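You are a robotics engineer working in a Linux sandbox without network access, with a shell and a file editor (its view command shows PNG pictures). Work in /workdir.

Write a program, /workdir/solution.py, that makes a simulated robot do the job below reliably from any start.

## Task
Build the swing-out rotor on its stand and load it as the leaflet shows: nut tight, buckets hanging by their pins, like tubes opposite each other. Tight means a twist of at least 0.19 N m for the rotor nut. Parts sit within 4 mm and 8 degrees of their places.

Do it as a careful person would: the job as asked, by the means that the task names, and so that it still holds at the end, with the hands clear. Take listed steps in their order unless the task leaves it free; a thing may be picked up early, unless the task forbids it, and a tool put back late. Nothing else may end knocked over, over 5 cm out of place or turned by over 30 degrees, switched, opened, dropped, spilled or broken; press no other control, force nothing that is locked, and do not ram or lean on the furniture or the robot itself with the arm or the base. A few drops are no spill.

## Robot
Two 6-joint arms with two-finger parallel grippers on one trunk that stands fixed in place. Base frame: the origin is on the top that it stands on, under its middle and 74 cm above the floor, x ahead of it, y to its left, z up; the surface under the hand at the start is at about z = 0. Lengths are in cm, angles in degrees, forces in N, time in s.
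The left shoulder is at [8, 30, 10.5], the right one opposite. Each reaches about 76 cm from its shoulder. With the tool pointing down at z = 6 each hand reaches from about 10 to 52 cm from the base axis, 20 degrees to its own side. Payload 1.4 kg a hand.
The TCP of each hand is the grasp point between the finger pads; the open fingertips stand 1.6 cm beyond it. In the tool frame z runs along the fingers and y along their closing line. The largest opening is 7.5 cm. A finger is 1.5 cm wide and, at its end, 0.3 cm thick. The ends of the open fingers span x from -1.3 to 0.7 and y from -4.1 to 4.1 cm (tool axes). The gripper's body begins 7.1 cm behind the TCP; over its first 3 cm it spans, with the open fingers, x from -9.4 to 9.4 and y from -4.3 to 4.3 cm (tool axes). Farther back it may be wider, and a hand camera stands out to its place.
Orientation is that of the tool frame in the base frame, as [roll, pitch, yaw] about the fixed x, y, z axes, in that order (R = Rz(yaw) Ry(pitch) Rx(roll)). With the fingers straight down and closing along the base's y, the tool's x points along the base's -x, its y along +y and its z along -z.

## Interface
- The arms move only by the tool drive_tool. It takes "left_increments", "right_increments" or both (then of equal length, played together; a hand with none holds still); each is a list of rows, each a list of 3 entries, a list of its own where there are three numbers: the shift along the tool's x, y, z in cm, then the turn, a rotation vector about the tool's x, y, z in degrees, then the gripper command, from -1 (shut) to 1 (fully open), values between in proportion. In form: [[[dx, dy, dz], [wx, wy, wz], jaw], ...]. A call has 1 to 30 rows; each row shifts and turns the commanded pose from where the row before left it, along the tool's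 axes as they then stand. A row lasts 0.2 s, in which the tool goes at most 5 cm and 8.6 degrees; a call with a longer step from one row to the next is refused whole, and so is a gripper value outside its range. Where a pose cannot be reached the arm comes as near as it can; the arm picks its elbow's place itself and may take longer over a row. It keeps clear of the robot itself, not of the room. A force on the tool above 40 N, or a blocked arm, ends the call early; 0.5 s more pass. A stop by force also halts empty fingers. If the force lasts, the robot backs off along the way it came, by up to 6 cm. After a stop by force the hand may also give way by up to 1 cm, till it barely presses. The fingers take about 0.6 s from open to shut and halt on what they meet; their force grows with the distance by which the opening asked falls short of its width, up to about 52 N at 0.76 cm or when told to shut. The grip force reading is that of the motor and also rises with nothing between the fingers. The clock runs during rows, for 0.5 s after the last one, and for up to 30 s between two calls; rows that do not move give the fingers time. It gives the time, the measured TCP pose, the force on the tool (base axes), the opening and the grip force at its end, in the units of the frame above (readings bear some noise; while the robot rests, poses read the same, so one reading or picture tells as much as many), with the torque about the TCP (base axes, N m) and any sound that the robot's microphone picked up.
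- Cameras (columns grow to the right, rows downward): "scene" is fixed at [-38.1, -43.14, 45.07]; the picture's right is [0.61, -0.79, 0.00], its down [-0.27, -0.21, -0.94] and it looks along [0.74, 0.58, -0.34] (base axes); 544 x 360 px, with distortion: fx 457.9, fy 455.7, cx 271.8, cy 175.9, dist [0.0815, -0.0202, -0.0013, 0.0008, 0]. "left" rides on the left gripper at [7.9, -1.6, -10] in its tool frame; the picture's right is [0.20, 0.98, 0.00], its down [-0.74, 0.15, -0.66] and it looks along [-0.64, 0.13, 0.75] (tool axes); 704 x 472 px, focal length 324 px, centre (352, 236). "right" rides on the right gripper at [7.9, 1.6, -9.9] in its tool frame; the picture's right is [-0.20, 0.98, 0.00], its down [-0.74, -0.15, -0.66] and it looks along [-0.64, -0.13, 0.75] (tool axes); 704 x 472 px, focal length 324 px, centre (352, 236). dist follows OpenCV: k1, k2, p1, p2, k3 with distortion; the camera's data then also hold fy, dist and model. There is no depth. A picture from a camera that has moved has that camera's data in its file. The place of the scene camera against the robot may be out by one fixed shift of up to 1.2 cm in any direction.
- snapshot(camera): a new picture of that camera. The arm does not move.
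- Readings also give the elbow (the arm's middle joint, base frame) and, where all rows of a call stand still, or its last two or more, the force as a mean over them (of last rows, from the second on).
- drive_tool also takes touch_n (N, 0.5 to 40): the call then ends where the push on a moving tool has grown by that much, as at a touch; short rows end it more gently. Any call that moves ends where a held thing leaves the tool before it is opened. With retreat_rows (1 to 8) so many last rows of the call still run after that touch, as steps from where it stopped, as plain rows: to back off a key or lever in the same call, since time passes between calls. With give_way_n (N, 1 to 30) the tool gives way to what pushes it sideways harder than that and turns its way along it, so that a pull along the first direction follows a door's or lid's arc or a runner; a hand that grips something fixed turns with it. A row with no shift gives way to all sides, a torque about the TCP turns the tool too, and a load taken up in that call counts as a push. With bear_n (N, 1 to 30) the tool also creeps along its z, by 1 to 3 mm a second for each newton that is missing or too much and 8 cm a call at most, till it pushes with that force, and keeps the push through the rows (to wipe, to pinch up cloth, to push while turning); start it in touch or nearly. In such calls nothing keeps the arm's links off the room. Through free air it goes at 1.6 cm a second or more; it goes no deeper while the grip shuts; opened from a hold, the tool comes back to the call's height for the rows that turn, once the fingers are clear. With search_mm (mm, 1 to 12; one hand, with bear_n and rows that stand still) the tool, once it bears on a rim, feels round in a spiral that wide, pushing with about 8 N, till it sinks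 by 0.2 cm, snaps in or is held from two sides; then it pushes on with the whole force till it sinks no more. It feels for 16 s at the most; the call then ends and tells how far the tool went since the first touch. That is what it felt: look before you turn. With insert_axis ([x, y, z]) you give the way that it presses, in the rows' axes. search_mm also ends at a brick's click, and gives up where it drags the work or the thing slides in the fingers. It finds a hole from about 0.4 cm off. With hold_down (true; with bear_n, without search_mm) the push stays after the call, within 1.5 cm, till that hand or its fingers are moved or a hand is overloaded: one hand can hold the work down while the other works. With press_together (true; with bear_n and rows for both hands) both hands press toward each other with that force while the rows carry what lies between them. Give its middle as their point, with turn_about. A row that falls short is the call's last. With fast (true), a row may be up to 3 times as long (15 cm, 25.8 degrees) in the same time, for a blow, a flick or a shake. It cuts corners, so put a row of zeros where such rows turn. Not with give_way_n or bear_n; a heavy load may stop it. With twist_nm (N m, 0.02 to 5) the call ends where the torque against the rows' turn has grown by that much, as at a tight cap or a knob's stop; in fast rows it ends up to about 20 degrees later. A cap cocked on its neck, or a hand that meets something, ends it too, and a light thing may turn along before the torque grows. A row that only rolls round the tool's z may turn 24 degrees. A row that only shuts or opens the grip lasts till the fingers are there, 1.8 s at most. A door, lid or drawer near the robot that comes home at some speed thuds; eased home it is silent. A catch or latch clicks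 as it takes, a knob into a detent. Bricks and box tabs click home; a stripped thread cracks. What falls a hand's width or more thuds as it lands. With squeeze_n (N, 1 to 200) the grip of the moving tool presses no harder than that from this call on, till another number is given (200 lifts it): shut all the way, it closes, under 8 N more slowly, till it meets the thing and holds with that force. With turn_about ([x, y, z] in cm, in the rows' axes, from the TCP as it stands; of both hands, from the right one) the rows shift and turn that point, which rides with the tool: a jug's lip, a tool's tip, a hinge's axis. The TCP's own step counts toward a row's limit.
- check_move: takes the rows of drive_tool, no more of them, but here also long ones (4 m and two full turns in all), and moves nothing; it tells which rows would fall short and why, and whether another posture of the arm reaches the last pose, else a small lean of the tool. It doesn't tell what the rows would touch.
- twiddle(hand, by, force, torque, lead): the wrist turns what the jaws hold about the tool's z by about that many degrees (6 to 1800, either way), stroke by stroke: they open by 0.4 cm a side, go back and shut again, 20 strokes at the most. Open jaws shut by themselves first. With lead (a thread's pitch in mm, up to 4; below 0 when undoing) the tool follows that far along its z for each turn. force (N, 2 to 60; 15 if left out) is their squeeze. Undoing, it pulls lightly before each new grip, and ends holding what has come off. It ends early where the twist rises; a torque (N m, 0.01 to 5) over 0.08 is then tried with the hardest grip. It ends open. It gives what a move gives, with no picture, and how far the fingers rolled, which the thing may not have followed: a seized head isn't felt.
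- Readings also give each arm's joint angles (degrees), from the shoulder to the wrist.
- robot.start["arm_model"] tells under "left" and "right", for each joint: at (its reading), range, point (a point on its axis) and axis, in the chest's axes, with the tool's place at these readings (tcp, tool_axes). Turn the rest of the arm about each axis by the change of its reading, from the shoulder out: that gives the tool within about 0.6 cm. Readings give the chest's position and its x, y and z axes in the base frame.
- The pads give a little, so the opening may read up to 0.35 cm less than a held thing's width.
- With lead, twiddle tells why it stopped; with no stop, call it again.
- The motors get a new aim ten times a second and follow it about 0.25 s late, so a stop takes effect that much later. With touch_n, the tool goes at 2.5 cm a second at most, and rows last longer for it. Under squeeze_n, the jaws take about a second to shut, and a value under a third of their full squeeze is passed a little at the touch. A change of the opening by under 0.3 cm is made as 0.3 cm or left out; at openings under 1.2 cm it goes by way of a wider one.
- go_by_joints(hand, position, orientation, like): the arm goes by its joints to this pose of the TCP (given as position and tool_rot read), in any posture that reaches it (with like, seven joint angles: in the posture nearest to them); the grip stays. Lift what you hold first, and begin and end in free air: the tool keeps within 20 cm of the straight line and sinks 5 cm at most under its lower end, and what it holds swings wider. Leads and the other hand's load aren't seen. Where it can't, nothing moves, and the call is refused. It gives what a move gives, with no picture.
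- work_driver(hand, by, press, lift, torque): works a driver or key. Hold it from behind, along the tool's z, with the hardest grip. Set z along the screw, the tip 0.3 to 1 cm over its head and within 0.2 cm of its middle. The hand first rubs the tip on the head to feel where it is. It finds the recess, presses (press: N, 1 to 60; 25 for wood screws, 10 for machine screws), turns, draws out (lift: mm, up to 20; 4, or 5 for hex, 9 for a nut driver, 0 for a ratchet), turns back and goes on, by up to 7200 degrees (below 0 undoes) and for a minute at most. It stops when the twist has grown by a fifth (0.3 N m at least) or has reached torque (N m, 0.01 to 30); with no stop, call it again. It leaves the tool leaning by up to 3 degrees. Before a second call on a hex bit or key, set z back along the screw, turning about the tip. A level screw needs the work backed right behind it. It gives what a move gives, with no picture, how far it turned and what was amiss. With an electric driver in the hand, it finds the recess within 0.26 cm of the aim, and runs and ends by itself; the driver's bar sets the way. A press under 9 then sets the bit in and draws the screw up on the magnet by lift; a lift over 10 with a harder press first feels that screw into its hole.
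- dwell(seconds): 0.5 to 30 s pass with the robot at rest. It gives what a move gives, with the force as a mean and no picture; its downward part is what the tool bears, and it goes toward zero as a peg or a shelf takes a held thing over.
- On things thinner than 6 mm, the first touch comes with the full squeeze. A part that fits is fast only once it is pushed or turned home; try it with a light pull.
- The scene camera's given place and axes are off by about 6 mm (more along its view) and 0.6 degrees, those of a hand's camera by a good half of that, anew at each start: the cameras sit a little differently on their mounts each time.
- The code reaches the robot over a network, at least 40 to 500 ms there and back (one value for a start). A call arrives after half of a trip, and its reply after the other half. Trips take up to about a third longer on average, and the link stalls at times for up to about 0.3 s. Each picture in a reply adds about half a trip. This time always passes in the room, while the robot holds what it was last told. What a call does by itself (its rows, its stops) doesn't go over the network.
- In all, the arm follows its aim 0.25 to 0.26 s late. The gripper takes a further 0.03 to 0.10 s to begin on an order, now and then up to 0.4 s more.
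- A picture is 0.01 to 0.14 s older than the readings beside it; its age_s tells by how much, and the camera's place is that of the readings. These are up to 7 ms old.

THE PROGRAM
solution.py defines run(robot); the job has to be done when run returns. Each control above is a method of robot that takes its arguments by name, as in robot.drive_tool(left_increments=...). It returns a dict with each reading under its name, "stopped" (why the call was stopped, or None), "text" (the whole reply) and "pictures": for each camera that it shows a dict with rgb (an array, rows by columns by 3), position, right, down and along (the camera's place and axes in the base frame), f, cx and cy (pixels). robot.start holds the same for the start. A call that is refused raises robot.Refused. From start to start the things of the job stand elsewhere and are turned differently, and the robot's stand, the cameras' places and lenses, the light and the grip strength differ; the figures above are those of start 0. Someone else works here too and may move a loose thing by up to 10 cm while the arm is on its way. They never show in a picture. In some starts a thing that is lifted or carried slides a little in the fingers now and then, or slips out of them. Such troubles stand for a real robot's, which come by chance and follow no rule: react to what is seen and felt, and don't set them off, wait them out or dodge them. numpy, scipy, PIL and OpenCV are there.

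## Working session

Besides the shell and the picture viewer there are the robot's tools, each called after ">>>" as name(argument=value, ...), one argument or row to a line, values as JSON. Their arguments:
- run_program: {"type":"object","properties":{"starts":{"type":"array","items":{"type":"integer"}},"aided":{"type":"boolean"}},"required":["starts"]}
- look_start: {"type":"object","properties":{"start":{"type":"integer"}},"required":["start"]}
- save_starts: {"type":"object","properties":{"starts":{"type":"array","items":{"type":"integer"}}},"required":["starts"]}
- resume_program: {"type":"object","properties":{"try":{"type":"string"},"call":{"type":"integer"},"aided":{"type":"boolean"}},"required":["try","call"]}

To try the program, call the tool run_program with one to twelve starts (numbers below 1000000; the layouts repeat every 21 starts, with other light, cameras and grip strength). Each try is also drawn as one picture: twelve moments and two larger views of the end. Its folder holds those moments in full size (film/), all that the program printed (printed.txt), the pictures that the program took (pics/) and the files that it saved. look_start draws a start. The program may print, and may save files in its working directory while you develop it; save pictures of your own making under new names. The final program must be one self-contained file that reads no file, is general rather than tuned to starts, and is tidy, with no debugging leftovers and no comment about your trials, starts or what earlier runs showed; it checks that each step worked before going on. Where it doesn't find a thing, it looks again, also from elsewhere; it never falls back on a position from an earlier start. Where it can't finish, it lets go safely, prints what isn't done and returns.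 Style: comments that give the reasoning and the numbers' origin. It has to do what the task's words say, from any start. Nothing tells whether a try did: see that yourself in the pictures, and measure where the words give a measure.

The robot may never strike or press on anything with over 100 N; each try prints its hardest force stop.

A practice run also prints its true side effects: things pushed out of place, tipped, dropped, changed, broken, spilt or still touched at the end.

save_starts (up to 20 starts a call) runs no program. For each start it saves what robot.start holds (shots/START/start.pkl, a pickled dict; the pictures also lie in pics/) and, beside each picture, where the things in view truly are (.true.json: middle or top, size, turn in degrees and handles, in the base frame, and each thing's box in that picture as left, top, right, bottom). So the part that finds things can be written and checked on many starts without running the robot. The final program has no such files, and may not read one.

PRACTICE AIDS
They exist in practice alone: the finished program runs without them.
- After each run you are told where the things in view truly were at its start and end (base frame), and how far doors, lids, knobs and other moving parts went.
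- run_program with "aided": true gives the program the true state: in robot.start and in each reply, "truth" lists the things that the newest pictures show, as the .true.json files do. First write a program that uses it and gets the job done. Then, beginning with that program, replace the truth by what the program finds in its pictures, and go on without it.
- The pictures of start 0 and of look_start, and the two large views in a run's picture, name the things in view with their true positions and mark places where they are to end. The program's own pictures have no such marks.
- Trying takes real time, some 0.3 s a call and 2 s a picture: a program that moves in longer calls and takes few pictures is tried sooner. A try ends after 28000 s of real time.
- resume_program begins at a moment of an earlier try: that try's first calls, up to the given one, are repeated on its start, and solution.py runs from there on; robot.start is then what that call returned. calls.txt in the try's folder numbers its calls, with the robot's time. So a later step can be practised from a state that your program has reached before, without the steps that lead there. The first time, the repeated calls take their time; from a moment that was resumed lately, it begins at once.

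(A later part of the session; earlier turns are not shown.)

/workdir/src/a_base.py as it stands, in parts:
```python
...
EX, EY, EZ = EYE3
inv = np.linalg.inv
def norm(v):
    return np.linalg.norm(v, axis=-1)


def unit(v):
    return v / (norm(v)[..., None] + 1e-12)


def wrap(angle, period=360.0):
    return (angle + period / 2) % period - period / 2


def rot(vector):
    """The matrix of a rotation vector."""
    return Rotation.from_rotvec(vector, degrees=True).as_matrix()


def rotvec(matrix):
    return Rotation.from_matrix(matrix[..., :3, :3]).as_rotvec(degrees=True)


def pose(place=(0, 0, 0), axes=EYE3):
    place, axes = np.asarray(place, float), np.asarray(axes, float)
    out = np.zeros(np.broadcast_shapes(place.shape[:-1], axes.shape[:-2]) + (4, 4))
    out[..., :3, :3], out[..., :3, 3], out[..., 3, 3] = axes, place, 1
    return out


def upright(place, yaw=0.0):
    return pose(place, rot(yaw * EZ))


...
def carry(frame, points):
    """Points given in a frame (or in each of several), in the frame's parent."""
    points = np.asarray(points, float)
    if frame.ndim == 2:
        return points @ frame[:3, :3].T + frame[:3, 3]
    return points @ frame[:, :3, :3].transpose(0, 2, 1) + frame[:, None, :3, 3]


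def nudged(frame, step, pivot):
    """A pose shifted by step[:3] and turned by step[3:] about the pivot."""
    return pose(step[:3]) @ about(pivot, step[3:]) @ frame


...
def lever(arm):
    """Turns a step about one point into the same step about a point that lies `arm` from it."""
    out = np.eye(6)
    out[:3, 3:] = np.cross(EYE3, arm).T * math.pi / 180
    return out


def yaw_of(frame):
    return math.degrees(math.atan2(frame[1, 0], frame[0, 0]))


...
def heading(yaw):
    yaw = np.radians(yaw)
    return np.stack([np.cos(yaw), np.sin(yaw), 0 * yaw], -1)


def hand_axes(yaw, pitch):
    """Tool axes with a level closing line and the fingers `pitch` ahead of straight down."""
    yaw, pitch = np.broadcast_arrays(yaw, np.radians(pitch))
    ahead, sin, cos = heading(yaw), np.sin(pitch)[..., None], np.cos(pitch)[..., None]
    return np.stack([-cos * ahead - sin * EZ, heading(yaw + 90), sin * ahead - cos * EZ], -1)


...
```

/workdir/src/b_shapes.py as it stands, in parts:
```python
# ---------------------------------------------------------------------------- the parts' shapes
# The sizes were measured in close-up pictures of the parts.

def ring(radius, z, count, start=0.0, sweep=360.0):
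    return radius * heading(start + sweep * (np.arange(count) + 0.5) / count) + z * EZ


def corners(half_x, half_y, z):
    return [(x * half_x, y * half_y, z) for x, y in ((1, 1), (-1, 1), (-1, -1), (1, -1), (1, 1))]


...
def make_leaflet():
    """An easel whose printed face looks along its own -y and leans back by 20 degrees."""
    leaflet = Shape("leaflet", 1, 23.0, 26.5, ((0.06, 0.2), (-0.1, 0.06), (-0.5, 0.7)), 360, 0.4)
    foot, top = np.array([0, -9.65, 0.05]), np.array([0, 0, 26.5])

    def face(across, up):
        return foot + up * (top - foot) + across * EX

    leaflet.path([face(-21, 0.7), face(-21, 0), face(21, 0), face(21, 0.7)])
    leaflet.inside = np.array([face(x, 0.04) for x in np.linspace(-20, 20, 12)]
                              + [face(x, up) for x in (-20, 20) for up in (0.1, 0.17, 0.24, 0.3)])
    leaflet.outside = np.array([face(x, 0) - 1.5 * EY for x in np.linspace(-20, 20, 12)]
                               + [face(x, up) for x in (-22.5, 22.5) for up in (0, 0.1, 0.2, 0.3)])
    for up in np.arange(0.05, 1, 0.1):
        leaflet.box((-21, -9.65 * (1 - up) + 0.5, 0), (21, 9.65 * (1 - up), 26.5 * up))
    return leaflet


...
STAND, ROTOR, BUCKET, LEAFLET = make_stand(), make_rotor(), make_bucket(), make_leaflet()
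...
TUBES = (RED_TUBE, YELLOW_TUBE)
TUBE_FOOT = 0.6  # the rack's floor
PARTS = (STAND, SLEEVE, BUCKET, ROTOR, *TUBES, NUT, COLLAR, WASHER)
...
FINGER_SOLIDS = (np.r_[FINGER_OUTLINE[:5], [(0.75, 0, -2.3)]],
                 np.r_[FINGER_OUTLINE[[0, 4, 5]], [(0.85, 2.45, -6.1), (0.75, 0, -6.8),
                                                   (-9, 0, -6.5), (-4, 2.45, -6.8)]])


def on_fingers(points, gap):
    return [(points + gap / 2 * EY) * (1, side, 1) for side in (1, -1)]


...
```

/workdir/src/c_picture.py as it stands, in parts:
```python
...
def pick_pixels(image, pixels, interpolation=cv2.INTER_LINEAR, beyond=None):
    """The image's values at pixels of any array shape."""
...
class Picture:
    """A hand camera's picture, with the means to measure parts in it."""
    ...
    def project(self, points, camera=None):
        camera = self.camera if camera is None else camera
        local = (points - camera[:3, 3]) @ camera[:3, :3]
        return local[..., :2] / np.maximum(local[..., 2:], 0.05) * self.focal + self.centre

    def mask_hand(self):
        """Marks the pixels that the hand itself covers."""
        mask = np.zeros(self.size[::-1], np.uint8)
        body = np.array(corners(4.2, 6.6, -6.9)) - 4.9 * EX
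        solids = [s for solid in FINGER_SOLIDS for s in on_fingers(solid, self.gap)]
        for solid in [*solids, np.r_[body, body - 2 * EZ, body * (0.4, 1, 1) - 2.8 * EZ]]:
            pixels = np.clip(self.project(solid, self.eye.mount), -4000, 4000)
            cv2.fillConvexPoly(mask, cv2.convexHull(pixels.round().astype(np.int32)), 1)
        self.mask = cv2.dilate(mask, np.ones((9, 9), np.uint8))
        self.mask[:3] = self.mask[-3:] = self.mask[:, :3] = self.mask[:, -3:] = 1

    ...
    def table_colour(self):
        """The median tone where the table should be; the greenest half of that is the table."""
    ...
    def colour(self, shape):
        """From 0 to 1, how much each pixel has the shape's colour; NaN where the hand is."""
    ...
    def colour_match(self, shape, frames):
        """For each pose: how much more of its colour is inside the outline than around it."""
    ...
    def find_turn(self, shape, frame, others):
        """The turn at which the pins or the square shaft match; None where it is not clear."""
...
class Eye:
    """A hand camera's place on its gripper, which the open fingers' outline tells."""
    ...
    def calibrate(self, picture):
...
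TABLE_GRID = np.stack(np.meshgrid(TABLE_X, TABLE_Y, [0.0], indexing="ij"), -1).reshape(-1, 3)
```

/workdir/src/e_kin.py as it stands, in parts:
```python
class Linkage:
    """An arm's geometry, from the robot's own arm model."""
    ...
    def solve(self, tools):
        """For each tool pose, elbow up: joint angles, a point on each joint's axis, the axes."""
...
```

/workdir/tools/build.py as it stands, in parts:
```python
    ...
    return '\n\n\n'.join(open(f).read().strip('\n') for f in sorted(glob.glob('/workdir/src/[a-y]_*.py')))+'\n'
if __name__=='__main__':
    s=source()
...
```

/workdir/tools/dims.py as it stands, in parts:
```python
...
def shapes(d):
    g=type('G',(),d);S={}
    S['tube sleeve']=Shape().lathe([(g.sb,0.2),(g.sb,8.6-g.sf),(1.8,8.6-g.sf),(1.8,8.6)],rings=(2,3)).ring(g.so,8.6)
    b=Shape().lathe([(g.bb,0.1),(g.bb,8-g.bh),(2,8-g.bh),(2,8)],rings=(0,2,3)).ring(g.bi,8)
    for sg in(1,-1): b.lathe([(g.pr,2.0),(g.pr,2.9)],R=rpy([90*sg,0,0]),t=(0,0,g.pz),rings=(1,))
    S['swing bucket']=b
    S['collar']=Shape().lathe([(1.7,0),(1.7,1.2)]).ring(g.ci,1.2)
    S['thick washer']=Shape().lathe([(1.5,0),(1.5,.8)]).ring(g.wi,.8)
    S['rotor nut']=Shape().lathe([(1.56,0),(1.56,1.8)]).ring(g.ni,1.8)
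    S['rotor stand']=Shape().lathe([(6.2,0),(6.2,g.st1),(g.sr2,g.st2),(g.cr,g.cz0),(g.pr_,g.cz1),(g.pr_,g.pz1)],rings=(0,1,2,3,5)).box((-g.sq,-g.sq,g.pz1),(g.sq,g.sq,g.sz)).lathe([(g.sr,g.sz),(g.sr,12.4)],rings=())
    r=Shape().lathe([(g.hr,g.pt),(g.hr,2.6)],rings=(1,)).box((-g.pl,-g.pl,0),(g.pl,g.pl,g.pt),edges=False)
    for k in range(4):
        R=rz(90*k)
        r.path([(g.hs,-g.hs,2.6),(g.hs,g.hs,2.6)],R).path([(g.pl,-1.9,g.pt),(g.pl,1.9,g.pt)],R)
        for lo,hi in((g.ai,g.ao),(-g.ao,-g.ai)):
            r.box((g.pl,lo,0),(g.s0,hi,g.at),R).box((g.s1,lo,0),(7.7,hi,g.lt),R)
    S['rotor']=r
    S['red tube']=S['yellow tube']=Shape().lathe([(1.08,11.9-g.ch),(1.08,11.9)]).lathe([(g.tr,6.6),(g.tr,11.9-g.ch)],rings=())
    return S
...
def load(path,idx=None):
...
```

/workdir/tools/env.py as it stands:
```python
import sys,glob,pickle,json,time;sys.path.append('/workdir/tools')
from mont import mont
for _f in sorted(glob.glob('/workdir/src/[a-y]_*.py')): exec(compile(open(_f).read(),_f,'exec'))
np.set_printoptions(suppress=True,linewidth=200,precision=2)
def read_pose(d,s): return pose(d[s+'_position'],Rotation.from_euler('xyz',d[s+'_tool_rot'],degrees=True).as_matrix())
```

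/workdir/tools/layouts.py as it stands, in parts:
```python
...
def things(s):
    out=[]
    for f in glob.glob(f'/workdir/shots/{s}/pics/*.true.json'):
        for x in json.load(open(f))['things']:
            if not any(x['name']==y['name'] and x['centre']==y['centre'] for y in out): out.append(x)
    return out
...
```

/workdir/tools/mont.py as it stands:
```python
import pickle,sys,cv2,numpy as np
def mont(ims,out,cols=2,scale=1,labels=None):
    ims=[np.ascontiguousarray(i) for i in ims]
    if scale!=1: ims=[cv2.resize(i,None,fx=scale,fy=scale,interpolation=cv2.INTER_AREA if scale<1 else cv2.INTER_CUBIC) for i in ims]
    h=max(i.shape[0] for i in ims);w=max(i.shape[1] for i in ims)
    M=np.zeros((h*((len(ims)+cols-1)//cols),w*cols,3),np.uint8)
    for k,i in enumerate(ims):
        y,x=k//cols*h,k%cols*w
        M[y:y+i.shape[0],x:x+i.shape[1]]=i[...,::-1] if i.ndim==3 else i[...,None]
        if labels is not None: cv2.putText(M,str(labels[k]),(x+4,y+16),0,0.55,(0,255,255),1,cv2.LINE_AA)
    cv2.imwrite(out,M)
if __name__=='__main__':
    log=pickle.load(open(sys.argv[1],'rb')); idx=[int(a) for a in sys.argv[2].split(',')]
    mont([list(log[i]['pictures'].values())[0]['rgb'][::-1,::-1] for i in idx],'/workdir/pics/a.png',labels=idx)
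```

View /workdir/pics/a.png

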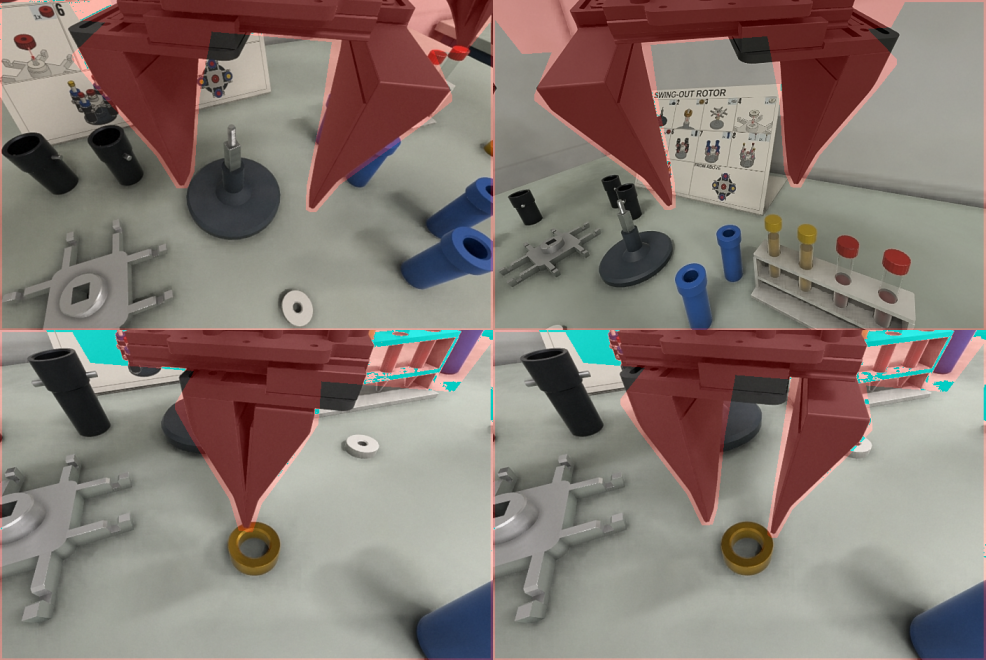

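```bash
cd /workdir; python3 - <<'E'
import re
s=open('src/c_picture.py').read()
old=s[s.index("        body = np.array(corners(4.2"):s.index("            pixels = np.clip(self.project(solid")]
s=s.replace(old,"""        solids = [s for solid in FINGER_SOLIDS for s in on_fingers(solid, self.gap)]
        for solid in [*solids, list(itertools.product((-9, 0.3), (-4.4, 4.4), (-7.2, -10.5)))]:
""").replace("self.project(solid, self.eye.mount)","self.project(np.array(solid), self.eye.mount)")
open('src/c_picture.py','w').write(s)
s=open('src/b_shapes.py').read()
s=s.replace("""(-9, 0, -6.5), (-4, 2.45, -6.8)]])
""","""(-9, 0, -6.5), (-4, 2.45, -6.8)]],
                 np.array(list(itertools.product((-7.5, -1), (-4.9, 2.6), (-6.1, -7.5)))))
""")
a=s.index("    leaflet.inside =");b=s.index("    for up in np.arange(0.05")
s=s[:a]+s[b:]
open('src/b_shapes.py','w').write(s)
E
cat > src/f_map.py <<'E'
# ---------------------------------------------------------------------------- the map

def spread(shift, turn):
    """A covariance from standard deviations of the shift and the turn (each one or three)."""
    return np.diag(np.r_[np.broadcast_to(shift, 3), np.broadcast_to(turn, 3)] ** 2.0)


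def in_axes(frame):
    return np.kron(np.eye(2), frame[:3, :3])


class Hand:
    """Where a hand truly is, given what its motors read."""

    # Standard deviations of the errors: the six joints' zeros, the sag of three joints at 30 cm
    # of overhang, the arm's foot, the tool, and a rest that holds only near the last picture.
    ERRORS = np.r_[[2.0] * 6, [0.7] * 3, [0.1] * 3, [0.2] * 3, [0.25] * 3, [1.5] * 3,
                   [0.1] * 3, [0.25] * 3]

    def __init__(self, start, side):
        self.side, self.linkage = side, Linkage(start, side)
        self.read = self.anchor = self.pose_in(start)
        self.eye = Eye(start["pictures"][side], self.read)
        self.errors = np.zeros(len(self.ERRORS))
        self.slot = None

    def pose_in(self, reply):
        axes = Rotation.from_euler("xyz", reply[self.side + "_tool_rot"], degrees=True)
        return pose(reply[self.side + "_position"], axes.as_matrix())

    def nearness(self, reads):
        """From 1 at the posture of the last picture to 0 far from it."""
        apart = (norm(reads[..., :3, 3] - self.anchor[:3, 3])
                 + 0.3 * norm(rotvec(reads @ inv(self.anchor))))
        return np.exp(-apart / 25)

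    def effects(self, reads):
        """For each reading, the step about the TCP that each of the errors makes."""
        _, points, axes = self.linkage.solve(reads)
        tcp = reads[:, None, :3, 3]
        joints = np.concatenate([np.radians(np.cross(axes, tcp - points)), axes], 2)
        overhang = (np.cross(axes[:, 1:4], tcp - points[:, 1:4]) @ EZ)[..., None] / 30
        return np.array([np.c_[joint.T, (joint[1:4] * sag).T, lever(read[:3, 3] - self.linkage.base),
                               in_axes(read), near * np.eye(6)] for joint, sag, read, near
                         in zip(joints, overhang, reads, self.nearness(reads))])

    def true(self, read=None):
        read = self.read if read is None else read
        return nudged(read, self.effects(read[None])[0] @ self.errors, read[:3, 3])

    def to_read(self, tools):
        """What the motors will read when the tool truly has these poses."""
        reads = tools
        for _ in range(3):
            steps = self.effects(reads) @ self.errors
            reads = pose(tools[:, :3, 3] - steps[:, :3], rot(-steps[:, 3:]) @ tools[:, :3, :3])
        return reads


class Thing:
    """A part in the map. Its pose is given in its parent: a hand, another thing, or the room."""

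    def __init__(self, shape, local, slot):
        self.shape, self.local, self.slot, self.parent = shape, local, slot, None
        self.turn_known = shape.period == 0 or shape in (ROTOR, LEAFLET)
        self.merit = 0.0  # rises with each picture that shows it, falls with each that should
        self.done = False

    @property
    def frame(self):
        if self.parent is None:
            return self.local
        return (self.parent.true() if isinstance(self.parent, Hand) else self.parent.frame) @ self.local

    @property
    def place(self):
        return self.frame[:3, 3]


def standing(shape, shift):
    """How well the pose of a part that stands free is known; tubes lean in their rack."""
    lean = 1.5 if shape in TUBES else 0.1
    return spread((shift, shift, 0.08 if shape in TUBES else 0.02), (lean, lean, 4 * shift))


class Map:
    """One Kalman filter over the hands' errors and the things' poses (each in its own axes)."""

    def __init__(self, hands):
        self.hands, self.things = hands, []
        self.cover = np.zeros((0, 0))
        for hand in hands:
            hand.slot = self.allot(np.diag(hand.ERRORS ** 2))
        # The errors turn a tool by degrees, but shift its TCP by millimetres only.
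        for hand, swing, out in itertools.product(hands, (-60, 60), (20, 40)):
            read = pose(hand.linkage.base + out * heading(swing), hand_axes(swing, 15))
            rows = np.zeros((6, len(self.cover)))
            rows[:, hand.slot] = hand.effects(read[None])[0]
            self.update(rows, np.diag([1, 1, 1, 0, 0, 0]) / 1.2 ** 2, np.zeros(6))

    def allot(self, covariance):
        slot = slice(len(self.cover), len(self.cover) + len(covariance))
        self.cover = np.pad(self.cover, (0, len(covariance)))
        self.cover[slot, slot] = covariance
        return slot

    def add(self, shape, frame, covariance):
        self.things.append(Thing(shape, frame, self.allot(covariance)))
        return self.things[-1]

    def of(self, *shapes):
        return [thing for thing in self.things if thing.shape in shapes]

    def put(self, thing, parent, local, covariance):
        """Gives a thing a new pose, and forgets what was known of the old one."""
        thing.parent, thing.local = parent, local
        self.cover[thing.slot] = self.cover[:, thing.slot] = 0
        self.cover[thing.slot, thing.slot] = covariance

    def loosen(self, thing, covariance):
        self.cover[thing.slot, thing.slot] += covariance

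    def rows(self, node, pivot):
        """The step about the pivot that each unknown makes a hand or a thing take."""
        rows = np.zeros((6, len(self.cover)))
        while isinstance(node, Thing):
            frame = node.frame
            rows[:, node.slot] = lever(pivot - frame[:3, 3]) @ in_axes(frame)
            node = node.parent
        if node:
            rows[:, node.slot] = lever(pivot - node.true()[:3, 3]) @ node.effects(node.read[None])[0]
        return rows

    def doubt(self, thing, other, pivot):
        """The covariance of a thing's pose against a hand's or another thing's."""
        rows = self.rows(thing, pivot) - self.rows(other, pivot)
        return rows @ self.cover @ rows.T

    def update(self, rows, info, pull):
        gain = self.cover @ rows.T @ inv(np.eye(6) + info @ rows @ self.cover @ rows.T)
        change = gain @ pull
        self.cover -= gain @ info @ rows @ self.cover
        self.cover = (self.cover + self.cover.T) / 2
        for hand in self.hands:
            hand.errors = hand.errors + change[hand.slot]
        for thing in self.things:
            step = change[thing.slot]
            thing.local = thing.local @ pose(step[:3], rot(step[3:]))

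    def begin(self, picture, hand):
        """Takes the hand to a picture's posture, where its passing error is partly a new one."""
        hand.read, picture.hand = picture.read, hand
        kept = min(hand.nearness(hand.read), 0.97)
        rest = np.arange(hand.slot.stop - 6, hand.slot.stop)
        hand.errors[-6:] *= kept
        self.cover[rest] *= kept
        self.cover[:, rest] *= kept
        self.cover[rest, rest] += (1 - kept ** 2) * hand.ERRORS[-6:] ** 2
        hand.anchor = hand.read
        picture.camera = hand.true() @ hand.eye.mount
        picture.mask_hand()
        own = picture.table_colour()
        # A camera's colour cast stays, while its exposure changes from picture to picture.
        picture.table_tone = np.r_[np.median(hand.eye.tones or [own], 0)[:2], own[2]]

    def in_front(self, picture, shape, frame, but=None):
        """The things that may hide part of a shape at this pose."""
        eye = picture.camera[:3, 3]

        def cone(shape, frame):
            way = carry(frame, shape.height / 2 * EZ) - eye
            size = math.hypot(shape.radius + 1, shape.height / 2)
            return unit(way), math.asin(min(size / norm(way), 1))

        way, width = cone(shape, frame)
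        others = [(thing.shape, thing.frame) for thing in self.things if thing is not but]
        return [other for other in others for other_way, other_width in [cone(*other)]
                if math.acos(np.clip(way @ other_way, -1, 1)) < width + other_width]

    def try_fit(self, picture, shape, frame, doubt, keyed, but=None):
        """Fits a shape. Returns the fit, softened by its systematic errors, and its surprise."""
        way = carry(frame, shape.middle) - picture.camera[:3, 3]
        # Outlines look up to 0.15 pixels too wide or narrow, and sizes are known to 0.3 per cent.
        size = 1.3 if shape in TUBES else shape.radius + shape.height / 3
        scale = 0.003 + 0.15 * norm(way) / picture.focal / size
        bias = spread(0.006 + 0.0005 * norm(way), 25 * scale) * (30 if shape is LEAFLET else 1)
        bias[:3, :3] += np.outer(way, way) * scale ** 2
        fit = picture.fit(shape, frame, doubt + bias, self.in_front(picture, shape, frame, but), keyed)
        if fit is None:
            return None, 0
        soften = inv(np.eye(6) + fit.info @ bias)
        return (fit._replace(info=soften @ fit.info, pull=soften @ fit.pull),
                fit.step @ inv(doubt + bias) @ fit.step)

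    def measure(self, picture, thing, slack=None):
        """Looks for a thing where the map has it: True, False, or None if it is out of view.

        With slack, the thing may have moved by that much since it was seen last.
        """
        shape, hand = thing.shape, picture.hand
        pivot = carry(thing.frame, shape.middle)
        rows = self.rows(thing, pivot) - self.rows(hand, pivot)
        doubt = rows @ self.cover @ rows.T
        if slack is not None:
            doubt = doubt + rows[:, thing.slot] @ slack @ rows[:, thing.slot].T
        fit, surprise = self.try_fit(picture, shape, thing.frame, doubt, thing.turn_known, thing)
        self.note(picture, thing, fit, surprise)
        if fit is None or fit.share < 0.25:
            return None
        if fit.quality < LEAST_QUALITY or surprise > MOST_SURPRISE:
            return False if fit.share > 0.5 else None
        if slack is not None:
            self.loosen(thing, slack)
        self.update(rows, fit.info, fit.pull)
        picture.camera = hand.true() @ hand.eye.mount
        return True

    def note(self, *args):
        pass

    def turn(self, picture, thing):
        """Finds the turn of the stand's shaft or a bucket's pins afresh."""
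        others = self.in_front(picture, thing.shape, thing.frame, thing)
        turn = picture.find_turn(thing.shape, thing.frame, others)
        if turn is None:
            return False
        twist = upright((0, 0, 0), wrap(turn, thing.shape.period))
        if thing.turn_known and abs(yaw_of(twist)) < 4:
            return True
        change = np.eye(len(self.cover))
        change[thing.slot, thing.slot] = in_axes(twist).T
        self.cover = change @ self.cover @ change.T
        self.loosen(thing, spread(0, (0, 0, 3)))
        thing.local, thing.turn_known = thing.local @ twist, True
        for child in self.things:
            if child.parent is thing:
                child.local = inv(twist) @ child.local
        return bool(self.measure(picture, thing))

    def in_view(self, picture, farthest):
        """The things ahead of the camera, those that look largest first."""
        found = []
        for thing in self.things:
            middle = carry(thing.frame, thing.shape.middle)
            distance = norm(middle - picture.camera[:3, 3])
            rim = picture.focal * thing.shape.radius / distance
            off_centre = abs(picture.project(middle) - picture.centre)
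            if distance < farthest and all(off_centre < picture.size / 2 + rim):
                found.append((-rim * (thing.shape is not LEAFLET), len(found), thing))
        return [thing for *_, thing in sorted(found)]

    def discover(self, picture, shape, near=None):
        """Adds the parts of one kind that stand in view and are not in the map yet."""
        eye = picture.camera[:3, 3]
        spots = TABLE_GRID + TUBE_FOOT * (shape in TUBES) * EZ
        spots = spots[norm(spots - eye) < 30 + 9 * shape.radius + 3 * shape.height]
        if near is not None:
            spots = spots[norm(spots - near) < 16]
        for probe in shape.inside[::len(shape.inside) // 3]:
            pixels = picture.project(spots + probe * (0, 0, 1) + 2.6 * (shape is ROTOR) * EX)
            spots = spots[~(pick_pixels(picture.colour(shape), pixels, beyond=0) < 0.2)
                          | (shape is STAND)]
        if not len(spots):
            return []
        away = np.degrees(np.arctan2(*(spots - eye).T[1::-1]))
        yaws = np.arange(0, 90, 6.0)[:, None] + 0 * away if shape is ROTOR else away[None]
        frames = pose(spots, rot(yaws.reshape(-1, 1) * EZ).reshape(*yaws.shape, 3, 3))
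        frames = frames.reshape(-1, 4, 4)
        matches = np.nan_to_num(picture.colour_match(shape, frames))
        found = []
        for _ in range(shape.count + 5):
            for thing in self.things:  # no two parts stand in one place
                if thing.shape is not LEAFLET and thing.parent is None:
                    room = 0.7 * (min(thing.shape.radius, 6) + min(shape.radius, 6))
                    matches[norm(frames[:, :2, 3] - thing.place[:2]) < room] = 0
            if matches.max() < 0.4:
                break
            frame, match = frames[matches.argmax()], matches.max()
            matches[norm(frames[:, :3, 3] - frame[:3, 3]) < max(2, shape.radius)] = 0
            pivot = carry(frame, shape.middle)
            rows = self.rows(picture.hand, pivot)
            own = lever(shape.middle) @ standing(shape, 0.6) @ lever(shape.middle).T
            tilt = np.zeros((6, 6))
            tilt[2:5, 2:5] = (rows @ self.cover @ rows.T)[2:5, 2:5]
            fit, surprise = self.try_fit(picture, shape, frame, own + tilt, shape is ROTOR)
            self.note(picture, (shape, frame, match), fit, surprise)
            if fit and fit.share > 0.55 and fit.quality > SURE_QUALITY and surprise < MOST_SURPRISE:
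                thing = self.add(shape, frame, standing(shape, 5))
                self.update(self.rows(thing, pivot) - self.rows(picture.hand, pivot), fit.info, fit.pull)
                picture.camera = picture.hand.true() @ picture.hand.eye.mount
                thing.merit = fit.quality
                found.append(thing)
        return found


LEAST_QUALITY, SURE_QUALITY, MOST_SURPRISE = 0.5, 0.62, 45

E
cat > tools/t_map.py <<'E'
exec(open('/workdir/tools/env.py').read())
NAME={'rotor stand':'stand','swing bucket':'bucket','tube sleeve':'sleeve','thick washer':'washer','rotor nut':'nut'}
def truths(st,log):
    th=[]
    for e in [st]+log:
        for x in e['truth']:
            n=NAME.get(x['name'],x['name']);c=np.array(x['centre'])
            if not any(m==n and norm(c-d)<1.5 for m,d,_ in th): th.append((n,c,x['yaw']))
    return th
notes=[]
def run1(s,verbose=False):
    st,log=pickle.load(open(f'/workdir/runs/007_start{s}/log.pkl','rb'));th=truths(st,log)
    H={k:Hand(st,k) for k in('left','right')};pics=[]
    for e in log:
        p=Picture(e['pictures'][e['cam']],H[e['cam']].eye,7.5);p.side=e['cam'];pics.append(p);p.eye.calibrate(p)
    W=Map(list(H.values()))
    def off(shape,pl): return min([norm(c[:2]-pl[:2]) for n,c,_ in th if n==shape.name]+[99])
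    for p in pics:
        p.camera=p.read@p.eye.mount;p.mask_hand();p.eye.tones.append(p.table_colour())
    for rnd,kinds in enumerate((PARTS[:3],PARTS)):
        def note(p,t,fit,sur):
            if fit is None: return
            sh,fr,m=t if isinstance(t,tuple) else (t.shape,t.frame,np.nan)
            notes.append((s,rnd,pics.index(p),sh.name,isinstance(t,tuple),off(sh,fr[:3,3]+fit.step[:3]),m,fit.quality,fit.share,sur,fit.count))
        W=Map(list(H.values())) if rnd==0 else W
        W.note=note
        if rnd: W.things.clear()
        for p in pics:
            W.begin(p,H[p.side])
            for t in W.in_view(p,70):
                r=W.measure(p,t);t.merit+={True:1,False:-1,None:0}[r]
            for k in kinds: W.discover(p,k)
        if verbose: print({k:h.errors[:21].round(1) for k,h in H.items()})
    out=[]
    for t in W.things: out.append('%s %.1f/%.1f'%(t.shape.name[:3],off(t.shape,t.place),t.merit))
    miss=[(n,c[:2]) for n,c,_ in th if not any(t.shape.name==n and norm(t.place[:2]-c[:2])<2 for t in W.things)]
    print(s,', '.join(out),'MISS',miss)
    return W,pics,th
if __name__=='__main__':
    for s in map(int,sys.argv[1:]):
        t=time.time();run1(s,len(sys.argv)<3);print('  %.1fs'%(time.time()-t))
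    pickle.dump(notes,open('/tmp/notes.pkl','wb'))
E
python3 tools/t_map.py 24
```

```text
{'left': array([ 2.1, -0.1,  0.6,  4.5, -0.8, -1.2,  0.2, -0.3, -0.5,  0.2, -0.2, -0. ,  0.2, -0.4,  0. ,  0.1, -0. , -0. ,  0.1,  1.3, -0.5]), 'right': array([ 2. , -0.8,  0. , -1. , -0.8,  1.6,  0.3, -0.2, -0.7, -0.2, -0.1, -0. , -0. , -0.3,  0. , -0. , -0. , -0. ,  0. ,  0. ,  1. ])}
{'left': array([ 2.5,  0.1,  0.5,  4.7, -1. , -1.1,  0.3, -0.4, -0.5,  0.2, -0.1, -0. ,  0.2, -0.5,  0. ,  0.1, -0. , -0.1,  0. ,  0.9, -0.5]), 'right': array([ 2.3, -0.4, -0.1, -1.4, -0.5,  1.9,  0.2, -0.1, -0.4, -0.3, -0.3, -0. , -0.1, -0.4,  0. , -0.1,  0. , -0. ,  0.3,  0.2,  1. ])}
24 sta 1.5/5.7, buc 2.9/4.8, buc 2.5/4.8, buc 2.8/2.8, rot 2.1/4.9, sle 0.8/3.8, sle 0.5/4.9, buc 2.2/5.8, was 1.4/2.9, sle 1.1/2.9, nut 99.0/1.8, sle 0.9/3.9, yel 1.0/4.7, sle 1.1/0.8, red 0.9/2.7, red 1.0/2.8, yel 1.0/2.9 MISS [('collar', array([ 24.9, -25.9])), ('rotor', array([24.6, 34.9])), ('bucket', array([16.1, 49.9])), ('bucket', array([26.9, 53.2])), ('bucket', array([41. , 39.4])), ('bucket', array([39.5, 30.7]))]
  24.5s
```

```bash
cd /workdir; python3 - <<'E'
import cProfile,pstats,sys
sys.argv=['x'];__name__='x'
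exec(open('/workdir/tools/t_map.py').read())
pr=cProfile.Profile();pr.enable();W,pics,th=run1(24);pr.disable()
pstats.Stats(pr).sort_stats('cumtime').print_stats(22)
for t in W.things:
    c=min(th,key=lambda x:norm(x[1][:2]-t.place[:2]));print(t.shape.name,c[1][:2],t.place[:2]-c[1][:2],end=' | ')
for n in notes:
    if n[3]=='collar': print(np.array(n[2]),np.array(n[5:]))
E
```

```text
24 sta 1.5/5.7, buc 2.9/4.8, buc 2.5/4.8, buc 2.8/2.8, rot 2.1/4.9, sle 0.8/3.8, sle 0.5/4.9, buc 2.2/5.8, was 1.4/2.9, sle 1.1/2.9, nut 99.0/1.8, sle 0.9/3.9, yel 1.0/4.7, sle 1.1/0.8, red 0.9/2.7, red 1.0/2.8, yel 1.0/2.9 MISS [('collar', array([ 24.9, -25.9])), ('rotor', array([24.6, 34.9])), ('bucket', array([16.1, 49.9])), ('bucket', array([26.9, 53.2])), ('bucket', array([41. , 39.4])), ('bucket', array([39.5, 30.7]))]
         2631759 function calls (2631739 primitive calls) in 25.413 seconds

   Ordered by: cumulative time
   List reduced from 387 to 22 due to restriction <22>

   ncalls  tottime  percall  cumtime  percall filename:lineno(function)
        1    0.012    0.012   25.414   25.414 <string>:11(run1)
      180    2.053    0.011   23.451    0.130 /workdir/src/f_map.py:252(discover)
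      179    0.184    0.001   14.429    0.081 /workdir/src/c_picture.py:87(colour_match)
     6459    8.414    0.001    8.414    0.001 /workdir/src/c_picture.py:49(project)
    21426    3.981    0.000    3.988    0.000 /workdir/src/a_base.py:69(carry)
      367    0.152    0.000    3.139    0.009 /workdir/src/c_picture.py:150(fit)
      352    0.014    0.000    3.067    0.009 /workdir/src/f_map.py:180(try_fit)
    70566    3.021    0.000    3.021    0.000 {method 'reduce' of 'numpy.ufunc' objects}
    33697    0.034    0.000    2.423    0.000 /workdir/src/a_base.py:27(norm)
     3966    0.054    0.000    2.118    0.001 /workdir/src/c_picture.py:12(pick_pixels)
     1078    1.028    0.001    1.040    0.001 /workdir/src/c_picture.py:77(colour)
      102    0.004    0.000    1.003    0.010 /workdir/src/f_map.py:195(measure)
     1014    0.054    0.000    0.979    0.001 /workdir/src/c_picture.py:98(outline)
     3966    0.812    0.000    0.812    0.000 {remap}
    15963    0.009    0.000    0.796    0.000 {method 'sum' of 'numpy.ndarray' objects}
      282    0.293    0.001    0.793    0.003 /workdir/src/c_picture.py:139(best_shift)
      917    0.029    0.000    0.677    0.001 /workdir/src/f_map.py:37(effects)
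     1547    0.205    0.000    0.636    0.000 /workdir/src/c_picture.py:124(find_edges)
      512    0.006    0.000    0.626    0.001 /workdir/src/f_map.py:123(rows)
       15    0.033    0.002    0.578    0.039 /workdir/src/c_picture.py:25(__init__)


stand [31.3 17.8] [-1.3   0.83] | bucket [26.9 53.2] [-2.77  0.99] | bucket [41.  39.4] [-2.03  1.4 ] | bucket [16.1 49.9] [-2.78  0.49] | rotor [24.6 34.9] [-2.03  0.72] | sleeve [15.   2.1] [-0.8   0.16] | sleeve [18.1 -5. ] [-0.46  0.14] | bucket [39.5 30.7] [-1.76  1.29] | washer [16.7 16. ] [-1.33  0.32] | sleeve [36.3  0.1] [-0.6   0.98] | nut [18.1 -5. ] [-12.85  -2.92] | sleeve [28.  0.] [-0.65  0.63] | yellow tube [37.2 -6.7] [-0.26  0.95] | sleeve [36.3  0.1] [-0.6   0.96] | red tube [ 36.8 -19.9] [0.22 0.91] | red tube [ 36.9 -15.5] [0.02 0.99] | yellow tube [ 37.1 -11.1] [-0.13  1.02] | 
```

```bash
cd /workdir; python3 - <<'E'
s=open('src/f_map.py').read()
a=s.index("        for probe in shape.inside[::len");b=s.index("        if not len(spots):")
s=s[:a]+"""        spots = spots[(abs(picture.project(spots + shape.middle) - picture.centre)
                       < picture.size / 2).all(1)]
        core = ring(2.9, 1.2, 6) if shape is ROTOR else shape.inside[::len(shape.inside) // 5]
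        tint = pick_pixels(picture.colour(shape), picture.project(spots[:, None] + core), beyond=0)
        spots = spots[(tint > 0.5).mean(1) > (0.8 if shape is ROTOR else 0.4)]
        if shape is ROTOR:  # it is costly to try in all turns, so leave out wide pale areas
            around = picture.project(spots[:, None] + ring(9.2, 0, 12))
            spots = spots[(pick_pixels(picture.colour(shape), around) > 0.5).mean(1) < 0.4]
"""+s[b:]
open('src/f_map.py','w').write(s)
s=open('src/a_base.py').read()
s=s.replace("    return np.linalg.norm(v, axis=-1)","    return np.sqrt(np.einsum(\"...i,...i\", v, v))")
open('src/a_base.py','w').write(s)
E
cat > tools/t_cal.py <<'E'
__name__='x';exec(open('/workdir/tools/t_map.py').read())
SH={s.name:s for s in PARTS}
ALL=[]
for s in range(21,32):
    st,log=pickle.load(open(f'/workdir/runs/007_start{s}/log.pkl','rb'));th=truths(st,log)
    H={k:Hand(st,k) for k in('left','right')};pics=[]
    for e in log:
        p=Picture(e['pictures'][e['cam']],H[e['cam']].eye,7.5);p.side=e['cam'];pics.append(p);p.eye.calibrate(p)
    for rnd in (0,1):
        W=Map(list(H.values()))
        for n,c,y in th:
            t=W.add(SH[n],upright((c[0],c[1],TUBE_FOOT*('tube' in n)),y),standing(SH[n],0.05));t.turn_known=True
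        N=[];W.note=lambda p,t,f,su:f and N.append((t.shape.name,f.quality,f.share,su,norm(t.place-p.camera[:3,3])))
        rest=[]
        for p in pics:
            W.begin(p,H[p.side]);k=0
            for t in W.in_view(p,55): k+=bool(W.measure(p,t))
            if k>2: rest.append(H[p.side].errors[-6:])
    for k,h in H.items():
        rd=pose(h.linkage.base+30*heading(0),hand_axes(0,15));print(s,k[0],h.errors[:9].round(1),h.errors[9:21].round(1),(h.effects(rd[None])[0][:,:21]@h.errors[:21]).round(1))
    ALL+=N;R=np.array(rest);print('   rest',R.std(0))
for n in SH:
    a=np.array([x[1:] for x in ALL if x[0]==n and x[2]>0.5]);print(n,len(a),'q',np.percentile(a[:,0],[2,10,50,90]),'surprise',np.percentile(a[:,2],[50,90,98]))
E
python3 tools/t_cal.py
```

```text
21 l [ 0.1  0.2  0.7 -0.5 -0.4 -1.6  0.2 -0.2 -0.4] [ 0.   0.1 -0.   0.2 -1.1  0.  -0.  -0.   0.   0.   0.4 -0.8] [-0.1 -0.1  0.2 -0.8 -0.4  2.3]
21 r [-0.4  0.3 -0.1 -0.7  1.  -0.6  0.3  0.  -0.1] [-0.4 -0.1 -0.  -0.3 -0.6 -0.  -0.1  0.  -0.   0.3  0.1 -0.5] [-0.   0.   0.4  0.1 -1.4  0.8]
   rest [0.01 0.01 0.01 0.03 0.02 0.02]
22 l [ 0.3  0.1 -0.1 -1.5 -0.1  0.4  0.  -0.  -0.2] [-0.9 -0.1 -0.   0.2 -0.8  0.  -0.1 -0.   0.  -0.1  0.2  0.3] [-0.1  0.1  0.5  0.4 -2.3 -0.4]
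22 r [-0.8 -0.2 -0.5 -1.3  1.7 -3.1 -0.2 -0.1 -0.2] [-0.7 -0.   0.  -0.1 -0.6 -0.  -0.1  0.1  0.   0.3  0.1 -2.1] [ 0.1 -0.   0.5 -0.1 -2.2  4.6]
   rest [0.01 0.01 0.01 0.02 0.02 0.02]
23 l [-0.7 -0.2  0.3 -1.1  1.5  0.3  0.1 -0.1 -0.4] [-0.4 -0.2 -0.   0.1 -0.9 -0.  -0.1  0.   0.  -0.3  0.5  0. ] [-0.1 -0.   0.4  1.9 -1.3 -0.5]
23 r [-0.3 -0.7  0.3 -3.   1.1  0.8  0.3 -0.1 -0.6] [-0.8 -0.1 -0.  -0.  -0.6 -0.  -0.1  0.2  0.   1.3  0.5 -0. ] [ 0.3  0.2  0.7 -0.1 -3.6 -1.1]
   rest [0.02 0.03 0.01 0.02 0.02 0.01]
24 l [-1.   2.7 -1.7  2.4 -1.2 -1.7  0.4 -0.5 -1. ] [-0.2 -0.2 -0.  -0.4  0.  -0.  -0.1 -0.1 -0.2 -1.   1.9 -0.6] [-0.6 -1.3 -0.5 -1.2  5.5  1.1]
24 r [-0.2 -0.2  0.  -1.5  0.5  1.9  0.3 -0.  -0.3] [-0.6 -0.2 -0.  -0.1 -0.5 -0.  -0.1  0.1 -0.   1.3  0.3  0.7] [ 0.1  0.2  0.5 -0.2 -2.  -3. ]
   rest [0.02 0.02 0.02 0.04 0.02 0.02]Traceback (most recent call last):
  File "/workdir/tools/t_cal.py", line 12, in <module>
    t=W.add(SH[n],upright((c[0],c[1],TUBE_FOOT*('tube' in n)),y),standing(SH[n],0.05));t.turn_known=True
            ~~^^^
KeyError: 'tube holder'
```

```bash
cd /workdir; sed -i 's/\[0.7\] \* 3, \[0.1\] \* 3, \[0.2\] \* 3/[0.7] * 3, [0.5] * 3, [0.6] * 3/' src/f_map.py; sed -i 's/        for n,c,y in th:/        for n,c,y in [x for x in th if x[0] in SH]:/' tools/t_cal.py; python3 tools/t_cal.py | grep -v rest
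```

```text
21 l [ 0.1  0.   0.3 -0.2 -0.4 -1.6 -0.1 -0.1 -0.3] [ 0.   0.1 -0.2  0.3 -1.2  0.  -0.  -0.   0.  -0.   0.5 -0.8] [-0.1 -0.1  0.2 -0.8 -0.4  2.3]
21 r [-0.3  0.4 -0.3 -0.8  0.8 -0.6  0.   0.  -0. ] [-0.6 -0.1 -0.  -0.3 -0.7 -0.  -0.   0.  -0.   0.1  0.1 -0.4] [-0.1 -0.   0.4  0.2 -1.4  0.8]
22 l [ 0.2  0.3 -0.5 -1.3  0.   0.4 -0.1  0.1 -0.1] [-1.  -0.1 -0.1  0.2 -0.9  0.  -0.1 -0.   0.   0.1  0.1  0.3] [-0.1  0.1  0.5  0.4 -2.3 -0.4]
22 r [-0.5 -0.1 -0.2 -1.7  1.2 -3.1 -0.4 -0.1 -0.3] [-1.   0.   0.2 -0.1 -0.7 -0.  -0.1  0.   0.  -0.2  0.  -1.9] [-0.1 -0.1  0.5 -0.1 -2.3  4.7]
23 l [-0.6 -0.1  0.  -0.9  1.5  0.3 -0.  -0.1 -0.3] [-0.4 -0.2 -0.1  0.1 -1.  -0.1 -0.1  0.   0.  -0.3  0.5  0.1] [-0.1 -0.   0.4  1.9 -1.3 -0.5]
23 r [ 0.1  0.2 -0.3 -3.1 -0.2  0.8 -0.1  0.  -0.3] [-1.6 -0.2  0.  -0.  -1.   0.  -0.1 -0.   0.  -0.   0.5  0.5] [ 0.  -0.2  0.7  0.1 -3.7 -1.1]
24 l [ 0.4 -0.   0.   5.3 -0.9 -0.9  0.2 -0.3 -0.4] [ 2.2 -0.1 -0.5  0.2 -0.6  0.   0.1 -0.  -0.1  0.   0.9 -0.4] [-0.4 -0.2 -0.4 -1.   5.8  1.4]
24 r [-0.   0.3 -0.3 -1.5  0.1  2.   0.1  0.1 -0.1] [-0.9 -0.3 -0.1  0.1 -0.7 -0.  -0.1  0.1 -0.   0.9  0.3  0.9] [ 0.  -0.   0.4  0.  -2.1 -3. ]
25 l [-0.4  0.  -0.2  2.8  0.3  1.2  0.1 -0.2 -0.2] [ 1.  -0.  -0.4  0.1 -0.6 -0.   0.1  0.  -0.1  0.3  0.2  0.5] [-0.3 -0.  -0.1  0.6  2.4 -2. ]
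25 r [ 0.   0.1  0.1  0.1  0.2  0.5 -0.3 -0.1 -0.1] [-0.  -0.2  0.1 -0.  -0.6  0.  -0.   0.   0.   0.3  0.2  0.2] [-0.1 -0.   0.1  0.1  0.3 -0.6]
26 l [-0.4  0.3  0.4 -0.2  0.9  1.3 -0.2 -0.1 -0.2] [ 0.1 -0.2 -0.1  0.  -1.3 -0.  -0.   0.1  0.   0.1  0.3  0.6] [-0.  -0.   0.1  1.3 -0.2 -2. ]
26 r [ 0.5  0.4 -0.1 -0.4 -1.5  1.3 -0.2 -0.1 -0.2] [-0.3  0.   0.  -0.1 -0.9  0.  -0.  -0.   0.   0.5  0.3  0.8] [-0.1 -0.1  0.2 -1.5 -0.4 -2. ]
27 l [ 0.1  0.1  0.1  1.5 -1.  -1.7 -0.1 -0.2 -0.3] [ 0.6  0.2 -0.2  0.1 -0.8  0.   0.  -0.1 -0.   0.   0.2 -0.8] [-0.2 -0.2 -0.  -1.5  1.3  2.3]
27 r [ 0.7  0.2  0.1 -1.3 -2.  -0.5 -0.1  0.  -0. ] [-0.7  0.1  0.   0.  -0.6  0.1 -0.  -0.1  0.   0.4 -0.2 -0. ] [-0.1 -0.2  0.2 -2.4 -1.8  0.7]
28 l [-0.6  0.3  0.1  1.3  2.6  0.1  0.  -0.2 -0.2] [ 0.5 -0.5 -0.3  0.1 -1.  -0.1  0.   0.1 -0.  -0.4  0.2 -0.3] [-0.2  0.1  0.   2.9  1.   0.4]
28 r [ 0.8  3.9 -4.   4.1 -1.6 -0.5 -0.3 -0.   0.5] [ 0.1  0.2  0.4 -0.1 -0.5  0.1  0.2 -0.1 -0.3  0.4 -2.1 -0.1] [-0.1  0.2  0.5 -2.2  1.7  1. ]
29 l [-0.1  0.9 -0.8 -0.1 -1.2 -3.7  0.3  0.1 -0.1] [-0.6  0.6 -0.3  0.3 -0.8 -0.  -0.  -0.  -0.   0.3 -0.4 -2. ] [-0.1 -0.2  0.3 -2.5 -1.6  5. ]
29 r [ 0.4 -0.3  0.4  0.4 -1.4 -0.  -0.2 -0.2 -0.3] [ 0.3  0.1 -0.  -0.  -0.6  0.  -0.  -0.1  0.   0.2  0.4  0.1] [-0.1 -0.1  0.1 -1.6  0.7 -0. ]
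30 l [-0.5  0.5 -0.3  0.   1.3  1.7  0.2 -0.  -0.1] [-0.1 -0.3 -0.2 -0.  -0.7 -0.  -0.   0.1 -0.  -0.1  0.2  0.8] [ 0.   0.   0.2  1.9 -0.5 -2.6]
30 r [ 0.5 -0.7  0.6 -0.2 -0.9  2.3 -0.2 -0.1 -0.3] [ 0.  -0.2  0.1 -0.2 -0.6  0.  -0.  -0.   0.   0.2  0.6  1.4] [-0.2 -0.   0.2 -0.3  0.1 -3.4]
31 l [ 0.2  0.5  0.1  1.1 -0.9  2.4  0.1 -0.1 -0.2] [ 0.5 -0.1 -0.3  0.1 -1.2  0.  -0.  -0.  -0.   0.3  0.5  1.4] [-0.1 -0.1 -0.  -0.1  1.  -3.7]
31 r [-0.1 -1.6  1.  -3.3  0.6  0.2 -1.  -0.3 -0.7] [-1.1 -0.2  0.5 -0.6 -0.5 -0.  -0.1  0.   0.2  0.   0.3  0. ] [-0.1 -0.   0.5 -0.  -2.9 -0.2]
stand 50 q [0.61 0.62 0.7  0.76] surprise [2.46 4.86 7.56]
sleeve 140 q [0.55 0.8  0.87 0.92] surprise [ 3.95 12.84 23.84]
bucket 127 q [0.63 0.7  0.77 0.83] surprise [ 6.54 14.74 18.8 ]
rotor 22 q [0.76 0.81 0.85 0.91] surprise [0.74 2.23 5.09]
red tube 87 q [0.56 0.68 0.76 0.85] surprise [ 4.06 10.91 25.35]
yellow tube 113 q [0.67 0.72 0.8  0.89] surprise [ 4.49 10.14 18.03]
nut 17 q [0.44 0.63 0.75 0.82] surprise [ 3.05 15.73 60.3 ]
collar 43 q [0.46 0.76 0.83 0.9 ] surprise [ 5.32 12.48 17.82]
washer 40 q [0.65 0.82 0.9  0.97] surprise [ 1.42  3.81 15.25]
```

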